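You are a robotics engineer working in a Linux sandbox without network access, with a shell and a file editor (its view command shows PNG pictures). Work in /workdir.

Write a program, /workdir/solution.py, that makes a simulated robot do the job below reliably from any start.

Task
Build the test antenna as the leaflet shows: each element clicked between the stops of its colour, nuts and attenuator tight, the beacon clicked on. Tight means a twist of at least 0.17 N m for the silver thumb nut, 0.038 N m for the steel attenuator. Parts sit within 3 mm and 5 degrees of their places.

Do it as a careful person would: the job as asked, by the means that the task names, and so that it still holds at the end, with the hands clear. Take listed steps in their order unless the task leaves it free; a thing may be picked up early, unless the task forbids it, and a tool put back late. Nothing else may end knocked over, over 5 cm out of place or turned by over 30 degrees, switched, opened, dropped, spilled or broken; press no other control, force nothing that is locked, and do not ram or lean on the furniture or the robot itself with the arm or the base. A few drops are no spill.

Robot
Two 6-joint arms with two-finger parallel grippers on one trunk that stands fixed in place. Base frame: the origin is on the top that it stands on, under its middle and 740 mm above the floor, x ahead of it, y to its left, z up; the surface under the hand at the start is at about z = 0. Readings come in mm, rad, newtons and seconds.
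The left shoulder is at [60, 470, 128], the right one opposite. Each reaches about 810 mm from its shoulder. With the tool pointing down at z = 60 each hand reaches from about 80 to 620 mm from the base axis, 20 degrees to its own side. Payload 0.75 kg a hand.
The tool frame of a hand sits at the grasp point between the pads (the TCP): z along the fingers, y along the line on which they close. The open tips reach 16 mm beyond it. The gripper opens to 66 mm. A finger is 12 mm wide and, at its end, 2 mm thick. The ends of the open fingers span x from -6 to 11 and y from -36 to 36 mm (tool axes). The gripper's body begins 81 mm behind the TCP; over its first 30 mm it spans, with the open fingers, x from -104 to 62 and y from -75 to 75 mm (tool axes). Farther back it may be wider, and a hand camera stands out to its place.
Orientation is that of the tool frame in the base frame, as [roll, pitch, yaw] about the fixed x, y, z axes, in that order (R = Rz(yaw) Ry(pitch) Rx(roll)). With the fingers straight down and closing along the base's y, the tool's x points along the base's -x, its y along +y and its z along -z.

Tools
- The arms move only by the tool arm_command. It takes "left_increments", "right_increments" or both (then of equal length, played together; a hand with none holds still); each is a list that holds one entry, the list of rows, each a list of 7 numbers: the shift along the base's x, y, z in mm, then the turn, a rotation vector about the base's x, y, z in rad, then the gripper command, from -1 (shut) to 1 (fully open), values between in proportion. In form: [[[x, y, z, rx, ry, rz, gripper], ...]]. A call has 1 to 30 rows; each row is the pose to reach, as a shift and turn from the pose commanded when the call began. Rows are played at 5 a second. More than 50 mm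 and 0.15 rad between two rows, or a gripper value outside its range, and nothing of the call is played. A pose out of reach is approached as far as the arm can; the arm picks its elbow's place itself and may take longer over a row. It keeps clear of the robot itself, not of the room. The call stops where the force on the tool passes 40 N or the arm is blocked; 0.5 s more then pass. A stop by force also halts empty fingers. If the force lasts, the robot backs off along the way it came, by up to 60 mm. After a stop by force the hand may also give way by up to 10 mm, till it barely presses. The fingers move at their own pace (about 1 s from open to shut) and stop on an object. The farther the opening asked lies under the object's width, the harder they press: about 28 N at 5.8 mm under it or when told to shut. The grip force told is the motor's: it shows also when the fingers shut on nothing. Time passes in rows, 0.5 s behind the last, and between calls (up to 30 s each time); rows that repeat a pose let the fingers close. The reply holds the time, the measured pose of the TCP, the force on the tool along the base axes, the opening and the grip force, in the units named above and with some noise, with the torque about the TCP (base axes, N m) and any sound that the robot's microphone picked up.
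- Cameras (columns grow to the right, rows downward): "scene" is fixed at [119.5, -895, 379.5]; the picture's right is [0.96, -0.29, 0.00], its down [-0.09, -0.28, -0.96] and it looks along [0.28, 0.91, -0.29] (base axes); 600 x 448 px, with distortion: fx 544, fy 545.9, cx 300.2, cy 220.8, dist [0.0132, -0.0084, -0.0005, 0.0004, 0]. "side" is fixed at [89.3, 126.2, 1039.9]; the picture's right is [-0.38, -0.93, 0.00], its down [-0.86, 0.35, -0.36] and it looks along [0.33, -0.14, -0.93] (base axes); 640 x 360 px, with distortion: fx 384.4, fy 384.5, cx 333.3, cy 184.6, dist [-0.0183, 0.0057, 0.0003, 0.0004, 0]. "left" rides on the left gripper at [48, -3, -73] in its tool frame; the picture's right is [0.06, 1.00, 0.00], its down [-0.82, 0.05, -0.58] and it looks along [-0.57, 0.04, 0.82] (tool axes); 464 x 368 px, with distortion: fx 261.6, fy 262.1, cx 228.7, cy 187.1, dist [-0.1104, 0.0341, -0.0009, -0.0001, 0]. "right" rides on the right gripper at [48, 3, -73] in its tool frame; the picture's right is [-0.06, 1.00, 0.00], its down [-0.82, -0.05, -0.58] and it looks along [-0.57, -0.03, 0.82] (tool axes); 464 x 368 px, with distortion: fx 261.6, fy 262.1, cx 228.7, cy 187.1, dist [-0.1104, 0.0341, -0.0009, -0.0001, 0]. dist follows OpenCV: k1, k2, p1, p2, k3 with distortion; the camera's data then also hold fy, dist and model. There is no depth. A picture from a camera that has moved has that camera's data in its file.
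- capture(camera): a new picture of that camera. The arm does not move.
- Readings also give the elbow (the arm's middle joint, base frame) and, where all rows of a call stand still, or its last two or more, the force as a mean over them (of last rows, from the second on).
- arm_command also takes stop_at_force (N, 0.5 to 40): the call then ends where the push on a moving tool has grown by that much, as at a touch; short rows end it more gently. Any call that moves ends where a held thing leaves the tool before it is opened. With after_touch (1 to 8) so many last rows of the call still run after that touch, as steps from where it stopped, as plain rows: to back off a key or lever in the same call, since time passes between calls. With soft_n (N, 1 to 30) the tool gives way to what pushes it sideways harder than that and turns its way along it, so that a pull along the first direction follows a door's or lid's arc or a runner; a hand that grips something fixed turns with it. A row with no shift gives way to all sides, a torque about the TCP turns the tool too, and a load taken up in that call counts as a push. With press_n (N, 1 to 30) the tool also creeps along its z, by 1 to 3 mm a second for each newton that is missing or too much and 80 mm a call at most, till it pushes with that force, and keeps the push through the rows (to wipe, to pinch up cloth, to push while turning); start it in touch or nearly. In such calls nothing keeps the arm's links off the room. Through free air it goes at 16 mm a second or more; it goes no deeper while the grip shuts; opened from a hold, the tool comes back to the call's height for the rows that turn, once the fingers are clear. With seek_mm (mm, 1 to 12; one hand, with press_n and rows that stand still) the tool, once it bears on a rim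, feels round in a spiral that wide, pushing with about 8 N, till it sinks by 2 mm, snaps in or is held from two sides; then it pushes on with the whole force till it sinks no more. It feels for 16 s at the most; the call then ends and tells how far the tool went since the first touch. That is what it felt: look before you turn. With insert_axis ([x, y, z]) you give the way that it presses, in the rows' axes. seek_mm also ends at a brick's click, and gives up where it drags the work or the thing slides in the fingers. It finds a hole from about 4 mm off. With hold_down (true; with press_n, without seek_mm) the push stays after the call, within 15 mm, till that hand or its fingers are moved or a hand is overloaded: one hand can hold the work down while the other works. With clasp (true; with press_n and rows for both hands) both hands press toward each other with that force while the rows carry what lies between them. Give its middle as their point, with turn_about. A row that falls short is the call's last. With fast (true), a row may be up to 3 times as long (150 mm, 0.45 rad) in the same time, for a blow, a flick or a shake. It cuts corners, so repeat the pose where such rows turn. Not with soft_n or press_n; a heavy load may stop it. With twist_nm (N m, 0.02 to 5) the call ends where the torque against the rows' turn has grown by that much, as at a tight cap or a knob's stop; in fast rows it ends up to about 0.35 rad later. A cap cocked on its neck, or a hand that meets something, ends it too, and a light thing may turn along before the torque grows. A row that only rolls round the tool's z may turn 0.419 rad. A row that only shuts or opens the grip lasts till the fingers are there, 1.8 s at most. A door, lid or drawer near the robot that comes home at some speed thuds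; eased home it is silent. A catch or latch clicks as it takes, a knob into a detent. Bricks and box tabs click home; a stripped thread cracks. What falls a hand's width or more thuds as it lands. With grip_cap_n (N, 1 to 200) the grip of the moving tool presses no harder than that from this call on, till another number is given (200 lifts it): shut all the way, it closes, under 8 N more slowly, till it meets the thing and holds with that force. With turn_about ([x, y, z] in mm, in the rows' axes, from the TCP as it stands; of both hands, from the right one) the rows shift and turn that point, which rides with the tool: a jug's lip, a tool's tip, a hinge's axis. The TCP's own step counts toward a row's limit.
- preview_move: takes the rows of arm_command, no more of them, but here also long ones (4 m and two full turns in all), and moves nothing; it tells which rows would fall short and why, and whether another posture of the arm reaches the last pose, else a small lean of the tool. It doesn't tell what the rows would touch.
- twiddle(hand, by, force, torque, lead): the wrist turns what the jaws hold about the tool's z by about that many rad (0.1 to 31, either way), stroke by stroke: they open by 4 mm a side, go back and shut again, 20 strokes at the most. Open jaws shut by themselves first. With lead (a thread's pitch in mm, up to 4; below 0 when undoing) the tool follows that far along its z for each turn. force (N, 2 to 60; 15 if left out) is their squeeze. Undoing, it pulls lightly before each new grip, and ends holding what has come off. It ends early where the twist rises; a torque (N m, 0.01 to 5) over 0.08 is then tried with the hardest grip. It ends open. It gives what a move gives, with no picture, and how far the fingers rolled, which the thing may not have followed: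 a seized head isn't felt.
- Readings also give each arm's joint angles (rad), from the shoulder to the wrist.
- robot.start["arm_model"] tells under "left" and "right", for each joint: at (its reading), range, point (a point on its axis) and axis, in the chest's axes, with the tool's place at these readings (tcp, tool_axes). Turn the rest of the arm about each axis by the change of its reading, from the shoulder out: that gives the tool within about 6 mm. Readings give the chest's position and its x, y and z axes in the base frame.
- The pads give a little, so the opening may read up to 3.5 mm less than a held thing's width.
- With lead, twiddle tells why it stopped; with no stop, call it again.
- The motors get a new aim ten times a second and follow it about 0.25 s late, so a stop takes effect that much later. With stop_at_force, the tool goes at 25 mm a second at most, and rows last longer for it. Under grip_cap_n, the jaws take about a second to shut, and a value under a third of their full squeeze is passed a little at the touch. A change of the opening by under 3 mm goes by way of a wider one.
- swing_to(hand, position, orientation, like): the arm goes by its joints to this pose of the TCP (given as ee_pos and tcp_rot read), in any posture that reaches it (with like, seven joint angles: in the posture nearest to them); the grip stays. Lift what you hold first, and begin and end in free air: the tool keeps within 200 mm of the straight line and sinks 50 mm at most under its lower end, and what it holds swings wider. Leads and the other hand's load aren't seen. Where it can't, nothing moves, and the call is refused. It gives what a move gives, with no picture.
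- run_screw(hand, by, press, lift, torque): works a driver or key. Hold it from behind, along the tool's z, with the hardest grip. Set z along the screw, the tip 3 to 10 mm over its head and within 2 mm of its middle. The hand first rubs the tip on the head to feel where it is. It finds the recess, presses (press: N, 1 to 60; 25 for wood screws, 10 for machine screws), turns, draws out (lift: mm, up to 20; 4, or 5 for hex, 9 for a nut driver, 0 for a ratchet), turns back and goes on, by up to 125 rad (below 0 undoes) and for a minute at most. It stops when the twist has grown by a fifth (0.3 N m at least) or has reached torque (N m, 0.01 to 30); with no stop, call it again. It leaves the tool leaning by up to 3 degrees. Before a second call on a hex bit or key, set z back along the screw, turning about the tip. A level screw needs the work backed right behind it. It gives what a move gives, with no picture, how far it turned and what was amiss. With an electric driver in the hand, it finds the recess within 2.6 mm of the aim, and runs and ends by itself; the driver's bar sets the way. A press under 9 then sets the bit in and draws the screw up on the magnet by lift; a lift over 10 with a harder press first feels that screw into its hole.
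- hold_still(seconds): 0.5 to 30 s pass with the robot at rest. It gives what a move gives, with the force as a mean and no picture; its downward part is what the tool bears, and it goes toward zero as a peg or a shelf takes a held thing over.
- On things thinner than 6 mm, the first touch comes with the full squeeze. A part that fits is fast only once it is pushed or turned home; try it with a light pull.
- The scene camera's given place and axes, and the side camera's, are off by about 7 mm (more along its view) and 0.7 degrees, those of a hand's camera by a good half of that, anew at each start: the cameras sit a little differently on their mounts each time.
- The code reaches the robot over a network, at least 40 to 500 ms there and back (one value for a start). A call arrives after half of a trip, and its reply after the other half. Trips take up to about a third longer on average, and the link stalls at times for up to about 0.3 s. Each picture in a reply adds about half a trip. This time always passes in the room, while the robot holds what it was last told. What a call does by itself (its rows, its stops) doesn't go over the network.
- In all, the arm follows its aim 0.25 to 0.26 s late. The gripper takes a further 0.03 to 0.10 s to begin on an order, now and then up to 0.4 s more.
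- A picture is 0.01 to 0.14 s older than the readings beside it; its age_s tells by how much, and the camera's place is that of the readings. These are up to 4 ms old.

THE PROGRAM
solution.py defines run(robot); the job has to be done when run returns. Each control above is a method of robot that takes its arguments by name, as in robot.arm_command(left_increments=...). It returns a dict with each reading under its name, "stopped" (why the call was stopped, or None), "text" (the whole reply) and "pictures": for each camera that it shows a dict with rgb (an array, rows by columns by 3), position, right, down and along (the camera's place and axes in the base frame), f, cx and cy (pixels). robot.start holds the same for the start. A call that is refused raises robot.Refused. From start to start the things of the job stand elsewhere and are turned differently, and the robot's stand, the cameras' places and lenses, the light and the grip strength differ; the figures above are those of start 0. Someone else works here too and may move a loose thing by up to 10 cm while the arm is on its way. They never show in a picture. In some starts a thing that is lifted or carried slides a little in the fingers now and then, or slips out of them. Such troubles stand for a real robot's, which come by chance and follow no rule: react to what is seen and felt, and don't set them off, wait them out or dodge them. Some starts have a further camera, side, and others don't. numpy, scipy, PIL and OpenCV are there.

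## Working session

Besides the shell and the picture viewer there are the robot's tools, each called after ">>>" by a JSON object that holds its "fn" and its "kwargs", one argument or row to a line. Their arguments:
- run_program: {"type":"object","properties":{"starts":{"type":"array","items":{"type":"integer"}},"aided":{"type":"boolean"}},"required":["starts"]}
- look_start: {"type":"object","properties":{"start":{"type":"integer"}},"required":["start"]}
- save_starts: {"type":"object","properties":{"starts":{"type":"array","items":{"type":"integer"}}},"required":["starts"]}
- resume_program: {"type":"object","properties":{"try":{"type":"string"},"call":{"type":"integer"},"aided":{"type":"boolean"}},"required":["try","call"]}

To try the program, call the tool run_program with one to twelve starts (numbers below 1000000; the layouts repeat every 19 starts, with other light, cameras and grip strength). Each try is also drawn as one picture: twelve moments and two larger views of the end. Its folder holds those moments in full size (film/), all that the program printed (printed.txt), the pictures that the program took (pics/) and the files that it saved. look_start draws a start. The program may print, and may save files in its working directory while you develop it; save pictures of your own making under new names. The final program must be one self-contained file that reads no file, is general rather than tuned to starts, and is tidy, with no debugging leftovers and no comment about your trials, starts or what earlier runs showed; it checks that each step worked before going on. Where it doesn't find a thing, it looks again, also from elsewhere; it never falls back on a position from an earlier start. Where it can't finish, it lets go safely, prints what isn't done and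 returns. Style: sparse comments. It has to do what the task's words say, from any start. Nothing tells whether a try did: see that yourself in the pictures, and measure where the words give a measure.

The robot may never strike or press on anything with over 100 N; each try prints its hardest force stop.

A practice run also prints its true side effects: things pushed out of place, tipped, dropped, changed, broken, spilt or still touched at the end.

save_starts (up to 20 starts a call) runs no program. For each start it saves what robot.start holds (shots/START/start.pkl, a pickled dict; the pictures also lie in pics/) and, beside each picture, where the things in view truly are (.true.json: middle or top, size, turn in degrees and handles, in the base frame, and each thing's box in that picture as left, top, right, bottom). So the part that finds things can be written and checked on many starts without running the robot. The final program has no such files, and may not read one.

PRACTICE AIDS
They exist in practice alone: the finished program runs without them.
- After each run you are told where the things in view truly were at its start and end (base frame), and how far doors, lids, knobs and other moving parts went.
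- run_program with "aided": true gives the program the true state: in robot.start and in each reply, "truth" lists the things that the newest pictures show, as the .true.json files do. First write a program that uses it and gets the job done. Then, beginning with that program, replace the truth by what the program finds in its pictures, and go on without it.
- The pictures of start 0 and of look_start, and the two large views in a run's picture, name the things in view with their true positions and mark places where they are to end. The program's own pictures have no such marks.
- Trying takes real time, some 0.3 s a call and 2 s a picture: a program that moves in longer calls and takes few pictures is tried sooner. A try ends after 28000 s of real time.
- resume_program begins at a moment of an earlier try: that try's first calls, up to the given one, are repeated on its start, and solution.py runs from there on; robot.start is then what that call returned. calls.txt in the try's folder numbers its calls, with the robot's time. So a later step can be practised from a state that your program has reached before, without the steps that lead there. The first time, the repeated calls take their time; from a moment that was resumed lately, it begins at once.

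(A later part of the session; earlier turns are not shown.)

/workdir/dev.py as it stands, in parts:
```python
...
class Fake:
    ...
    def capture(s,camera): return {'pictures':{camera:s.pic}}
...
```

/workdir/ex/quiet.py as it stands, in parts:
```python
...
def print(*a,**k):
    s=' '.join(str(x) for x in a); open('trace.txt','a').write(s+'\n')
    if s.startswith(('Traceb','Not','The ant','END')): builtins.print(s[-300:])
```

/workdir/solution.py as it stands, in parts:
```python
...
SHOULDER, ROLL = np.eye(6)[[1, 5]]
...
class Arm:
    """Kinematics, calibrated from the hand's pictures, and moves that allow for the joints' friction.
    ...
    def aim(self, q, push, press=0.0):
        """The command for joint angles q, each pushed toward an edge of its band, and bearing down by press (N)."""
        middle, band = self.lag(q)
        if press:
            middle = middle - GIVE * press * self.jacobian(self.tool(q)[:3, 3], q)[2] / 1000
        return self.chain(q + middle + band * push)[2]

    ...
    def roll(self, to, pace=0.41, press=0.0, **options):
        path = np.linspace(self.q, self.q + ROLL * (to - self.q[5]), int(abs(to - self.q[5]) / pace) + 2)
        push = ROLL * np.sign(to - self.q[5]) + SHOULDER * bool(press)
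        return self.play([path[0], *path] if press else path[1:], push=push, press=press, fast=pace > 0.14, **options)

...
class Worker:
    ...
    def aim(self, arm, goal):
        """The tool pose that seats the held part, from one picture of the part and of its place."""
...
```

```bash
cd /workdir && cat > probe_att.txt <<'E'


def run(robot):
    arm = Arm(robot, "left")
    arm.opening = 0
    arm.command = arm.aim(arm.q, -ROLL + SHOULDER, 4)

    def show(tag):
        truth = robot.capture(camera="left")["truth"]
        things = [(t["name"][:7], t["yaw"], t["centre"][2]) for t in truth if "atten" in t["name"] or "dipole" in t["name"]]
        print(tag, "%.0f %.3f g%.1f" % (np.degrees(arm.q[5]), arm.twist, arm.gap), things, "POP" * ("pop" in arm.heard))

    def turn(by):
        arm.roll(arm.q[5] - by, 0.055, 4, touching=True)
        show("turn" if by > 0 else "undo")
    show("left")
    for by in [-0.12] * 9 + [0.12] * 13:
        turn(by)
E
cat final_060.py probe_att.txt > solution.py; python3 -c "import solution"; grep -n "^ROLL\|^SHOULDER\|ROLL, \|SHOULDER," solution.py | head -4
```

```text
472:SHOULDER, ROLL = np.eye(6)[[1, 5]]
520:        self.lowest = np.where(SHOULDER, np.clip(-behind, -0.7, -0.18), LOWEST)
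1957:    arm.command = arm.aim(arm.q, -ROLL + SHOULDER, 4)
```

>>> {"fn": "resume_program", "kwargs": {
  "try": "062_start424242",
  "call": 726,
  "aided": true
}}

```text
start 424242: the program crashed; ended at 1374 s after 0 calls; force stops 0; side effects: yg attenuator is still touched; picture: runs/066_start424242/film.png
truly, at the start (base frame, mm): aluminium boom middle [215.0, -14.0, 17.0], turned 104.0 degrees; black post middle [441.0, 66.0, 31.0], turned 104.0 degrees; cream bush middle [441.0, -46.0, 14.0], turned 31.0 degrees; black post middle [385.0, -287.0, 31.0], turned -29.0 degrees; cream bush middle [476.0, -277.0, 14.0], turned 29.0 degrees; silver thumb nut middle [295.0, 176.0, 15.0], turned -90.0 degrees; silver thumb nut middle [277.0, -279.0, 15.0], turned -95.0 degrees; black reflector middle [305.0, -424.0, 24.0], turned -86.0 degrees; white dipole middle [352.0, 286.0, 28.0], turned -27.0 degrees; brown director middle [337.0, -335.0, 24.0], turned 84.0 degrees; red director middle [346.0, 199.0, 24.0], turned 175.0 degrees; orange director middle [234.0, -379.0, 24.0], turned 178.0 degrees; yellow director middle [407.0, 260.0, 25.0], turned 0.0 degrees; green director middle [192.0, -357.0, 16.0], turned -4.0 degrees; blue director middle [169.0, 236.0, 16.0], turned 170.0 degrees; purple director middle [513.0, 206.0, 16.0], turned -59.0 degrees
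truly, at the end (base frame, mm): aluminium boom middle [365.0, -60.0, 89.0], turned -90.0 degrees; black post middle [366.0, 115.0, 45.0], turned 89.0 degrees; cream bush middle [366.0, 115.0, 74.0], turned -59.0 degrees; black post middle [364.0, -237.0, 45.0], turned -91.0 degrees; cream bush middle [364.0, -237.0, 74.0], turned -77.0 degrees; silver thumb nut middle [366.0, 115.0, 102.0], turned -7.0 degrees; silver thumb nut middle [365.0, -237.0, 102.0], turned -31.0 degrees; black reflector middle [365.0, 78.0, 102.0], turned 90.0 degrees; white dipole middle [365.0, 42.0, 105.0], turned -90.0 degrees; brown director middle [365.0, 4.0, 102.0], turned -92.0 degrees; red director middle [365.0, -30.0, 102.0], turned -89.0 degrees; orange director middle [365.0, -64.0, 102.0], turned -89.0 degrees; yellow director middle [365.0, -98.0, 102.0], turned 89.0 degrees; green director middle [365.0, -132.0, 102.0], turned 89.0 degrees; blue director middle [364.0, -166.0, 102.0], turned -91.0 degrees; purple director middle [364.0, -200.0, 102.0], turned -91.0 degrees
Traceback (most recent call last):
  File "solution.py", line 1955, in run
    arm = Arm(robot, "left")
  File "solution.py", line 502, in __init__
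    picture = robot.start["pictures"][name]
              ~~~~~~~~~~~~~~~~~~~~~~~^^^^^^
KeyError: 'left'
```

```bash
cd /workdir && cp final_060.py solution.py && echo restored
```

```text
restored
```

```bash
cd /workdir && sed -i 's|    arm = Arm(robot, "left")|    robot.start["pictures"] = robot.capture(camera="left")["pictures"]\n    arm = Arm(robot, "left")|' probe_att.txt && cat final_060.py probe_att.txt > solution.py; python3 -c "import solution"
```

```text
(no output)
```

>>> {"fn": "resume_program", "kwargs": {
  "try": "062_start424242",
  "call": 726,
  "aided": true
}}

```text
start 424242: the program ran to its end; ended at 1423 s after 46 calls; force stops 0; side effects: yg attenuator is still touched; picture: runs/067_start424242/film.png
truly, at the start (base frame, mm): aluminium boom middle [215.0, -14.0, 17.0], turned 104.0 degrees; black post middle [441.0, 66.0, 31.0], turned 104.0 degrees; cream bush middle [441.0, -46.0, 14.0], turned 31.0 degrees; black post middle [385.0, -287.0, 31.0], turned -29.0 degrees; cream bush middle [476.0, -277.0, 14.0], turned 29.0 degrees; silver thumb nut middle [295.0, 176.0, 15.0], turned -90.0 degrees; silver thumb nut middle [277.0, -279.0, 15.0], turned -95.0 degrees; black reflector middle [305.0, -424.0, 24.0], turned -86.0 degrees; white dipole middle [352.0, 286.0, 28.0], turned -27.0 degrees; brown director middle [337.0, -335.0, 24.0], turned 84.0 degrees; red director middle [346.0, 199.0, 24.0], turned 175.0 degrees; orange director middle [234.0, -379.0, 24.0], turned 178.0 degrees; yellow director middle [407.0, 260.0, 25.0], turned 0.0 degrees; green director middle [192.0, -357.0, 16.0], turned -4.0 degrees; blue director middle [169.0, 236.0, 16.0], turned 170.0 degrees; purple director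 middle [513.0, 206.0, 16.0], turned -59.0 degrees
truly, at the end (base frame, mm): aluminium boom middle [365.0, -61.0, 89.0], turned -90.0 degrees; black post middle [366.0, 115.0, 45.0], turned 89.0 degrees; cream bush middle [366.0, 115.0, 74.0], turned -59.0 degrees; black post middle [364.0, -237.0, 45.0], turned -91.0 degrees; cream bush middle [365.0, -237.0, 74.0], turned -77.0 degrees; silver thumb nut middle [366.0, 115.0, 102.0], turned -7.0 degrees; silver thumb nut middle [365.0, -237.0, 102.0], turned -31.0 degrees; black reflector middle [365.0, 77.0, 102.0], turned 90.0 degrees; white dipole middle [365.0, 41.0, 105.0], turned -93.0 degrees; brown director middle [365.0, 3.0, 102.0], turned -92.0 degrees; red director middle [365.0, -31.0, 102.0], turned -89.0 degrees; orange director middle [365.0, -65.0, 102.0], turned -89.0 degrees; yellow director middle [365.0, -99.0, 102.0], turned 89.0 degrees; green director middle [365.0, -133.0, 102.0], turned 89.0 degrees; blue director middle [365.0, -167.0, 102.0], turned -91.0 degrees; purple director middle [364.0, -201.0, 102.0], turned -91.0 degrees
left -52 0.140 g12.6 [('white d', -90.0, 105.0)] 
undo -45 -0.062 g12.6 [('white d', -90.0, 105.0)] 
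undo -39 -0.073 g12.6 [('white d', -90.0, 105.0)] 
undo -33 -0.051 g12.6 [('white d', -90.0, 105.0)] 
undo -26 -0.064 g12.6 [('white d', -90.0, 105.0)] 
undo -20 -0.045 g12.6 [('white d', -90.0, 105.0)] 
undo -14 -0.052 g12.6 [('white d', -90.0, 105.0)] 
undo -7 -0.027 g12.6 [('white d', -90.0, 105.0)] 
undo -1 -0.050 g12.6 [('white d', -90.0, 105.0)] 
undo 5 0.000 g12.6 [('white d', -90.0, 105.0)] 
turn -2 0.021 g12.6 [('white d', -90.0, 105.0)] 
turn -9 0.060 g12.6 [('white d', -90.0, 105.0)] 
turn -16 0.028 g12.6 [('white d', -90.0, 105.0)] 
turn -23 0.052 g12.6 [('white d', -90.0, 105.0)] 
turn -30 0.026 g12.6 [('white d', -90.0, 105.0)] 
turn -37 0.047 g12.6 [('white d', -90.0, 105.0)] 
turn -44 0.112 g12.6 [('white d', -92.0, 105.0)] POP
turn -51 0.122 g12.6 [('white d', -92.0, 105.0)] POP
turn -58 0.161 g12.6 [('white d', -93.0, 105.0)] POP
turn -64 0.256 g12.5 [('white d', -94.0, 105.0)] POP
turn -71 0.152 g12.7 [('white d', -93.0, 105.0)] POP
turn -78 0.122 g12.7 [('white d', -93.0, 105.0)] POP
turn -85 0.183 g12.6 [('white d', -93.0, 105.0)] POP
```

```bash
cd /workdir && cp final_060.py solution.py && echo restored
```

```text
restored
```

```bash
cd /workdir && for d in runs/061_* runs/062_*; do cmp solution.py $d/solution.py || echo DIFF $d; done; python3 -c "import solution; print(solution.run)"; tail -7 solution.py
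```

```text
<function run at 0x7fe9be335800>

def run(robot):
    job = Job(robot)
    for stage in (job.build, job.leave):
        with reporting():
            stage()
    print("Not done: " + ", ".join(part.name for part in job.undone()) if job.undone() else "The antenna is built.")
```

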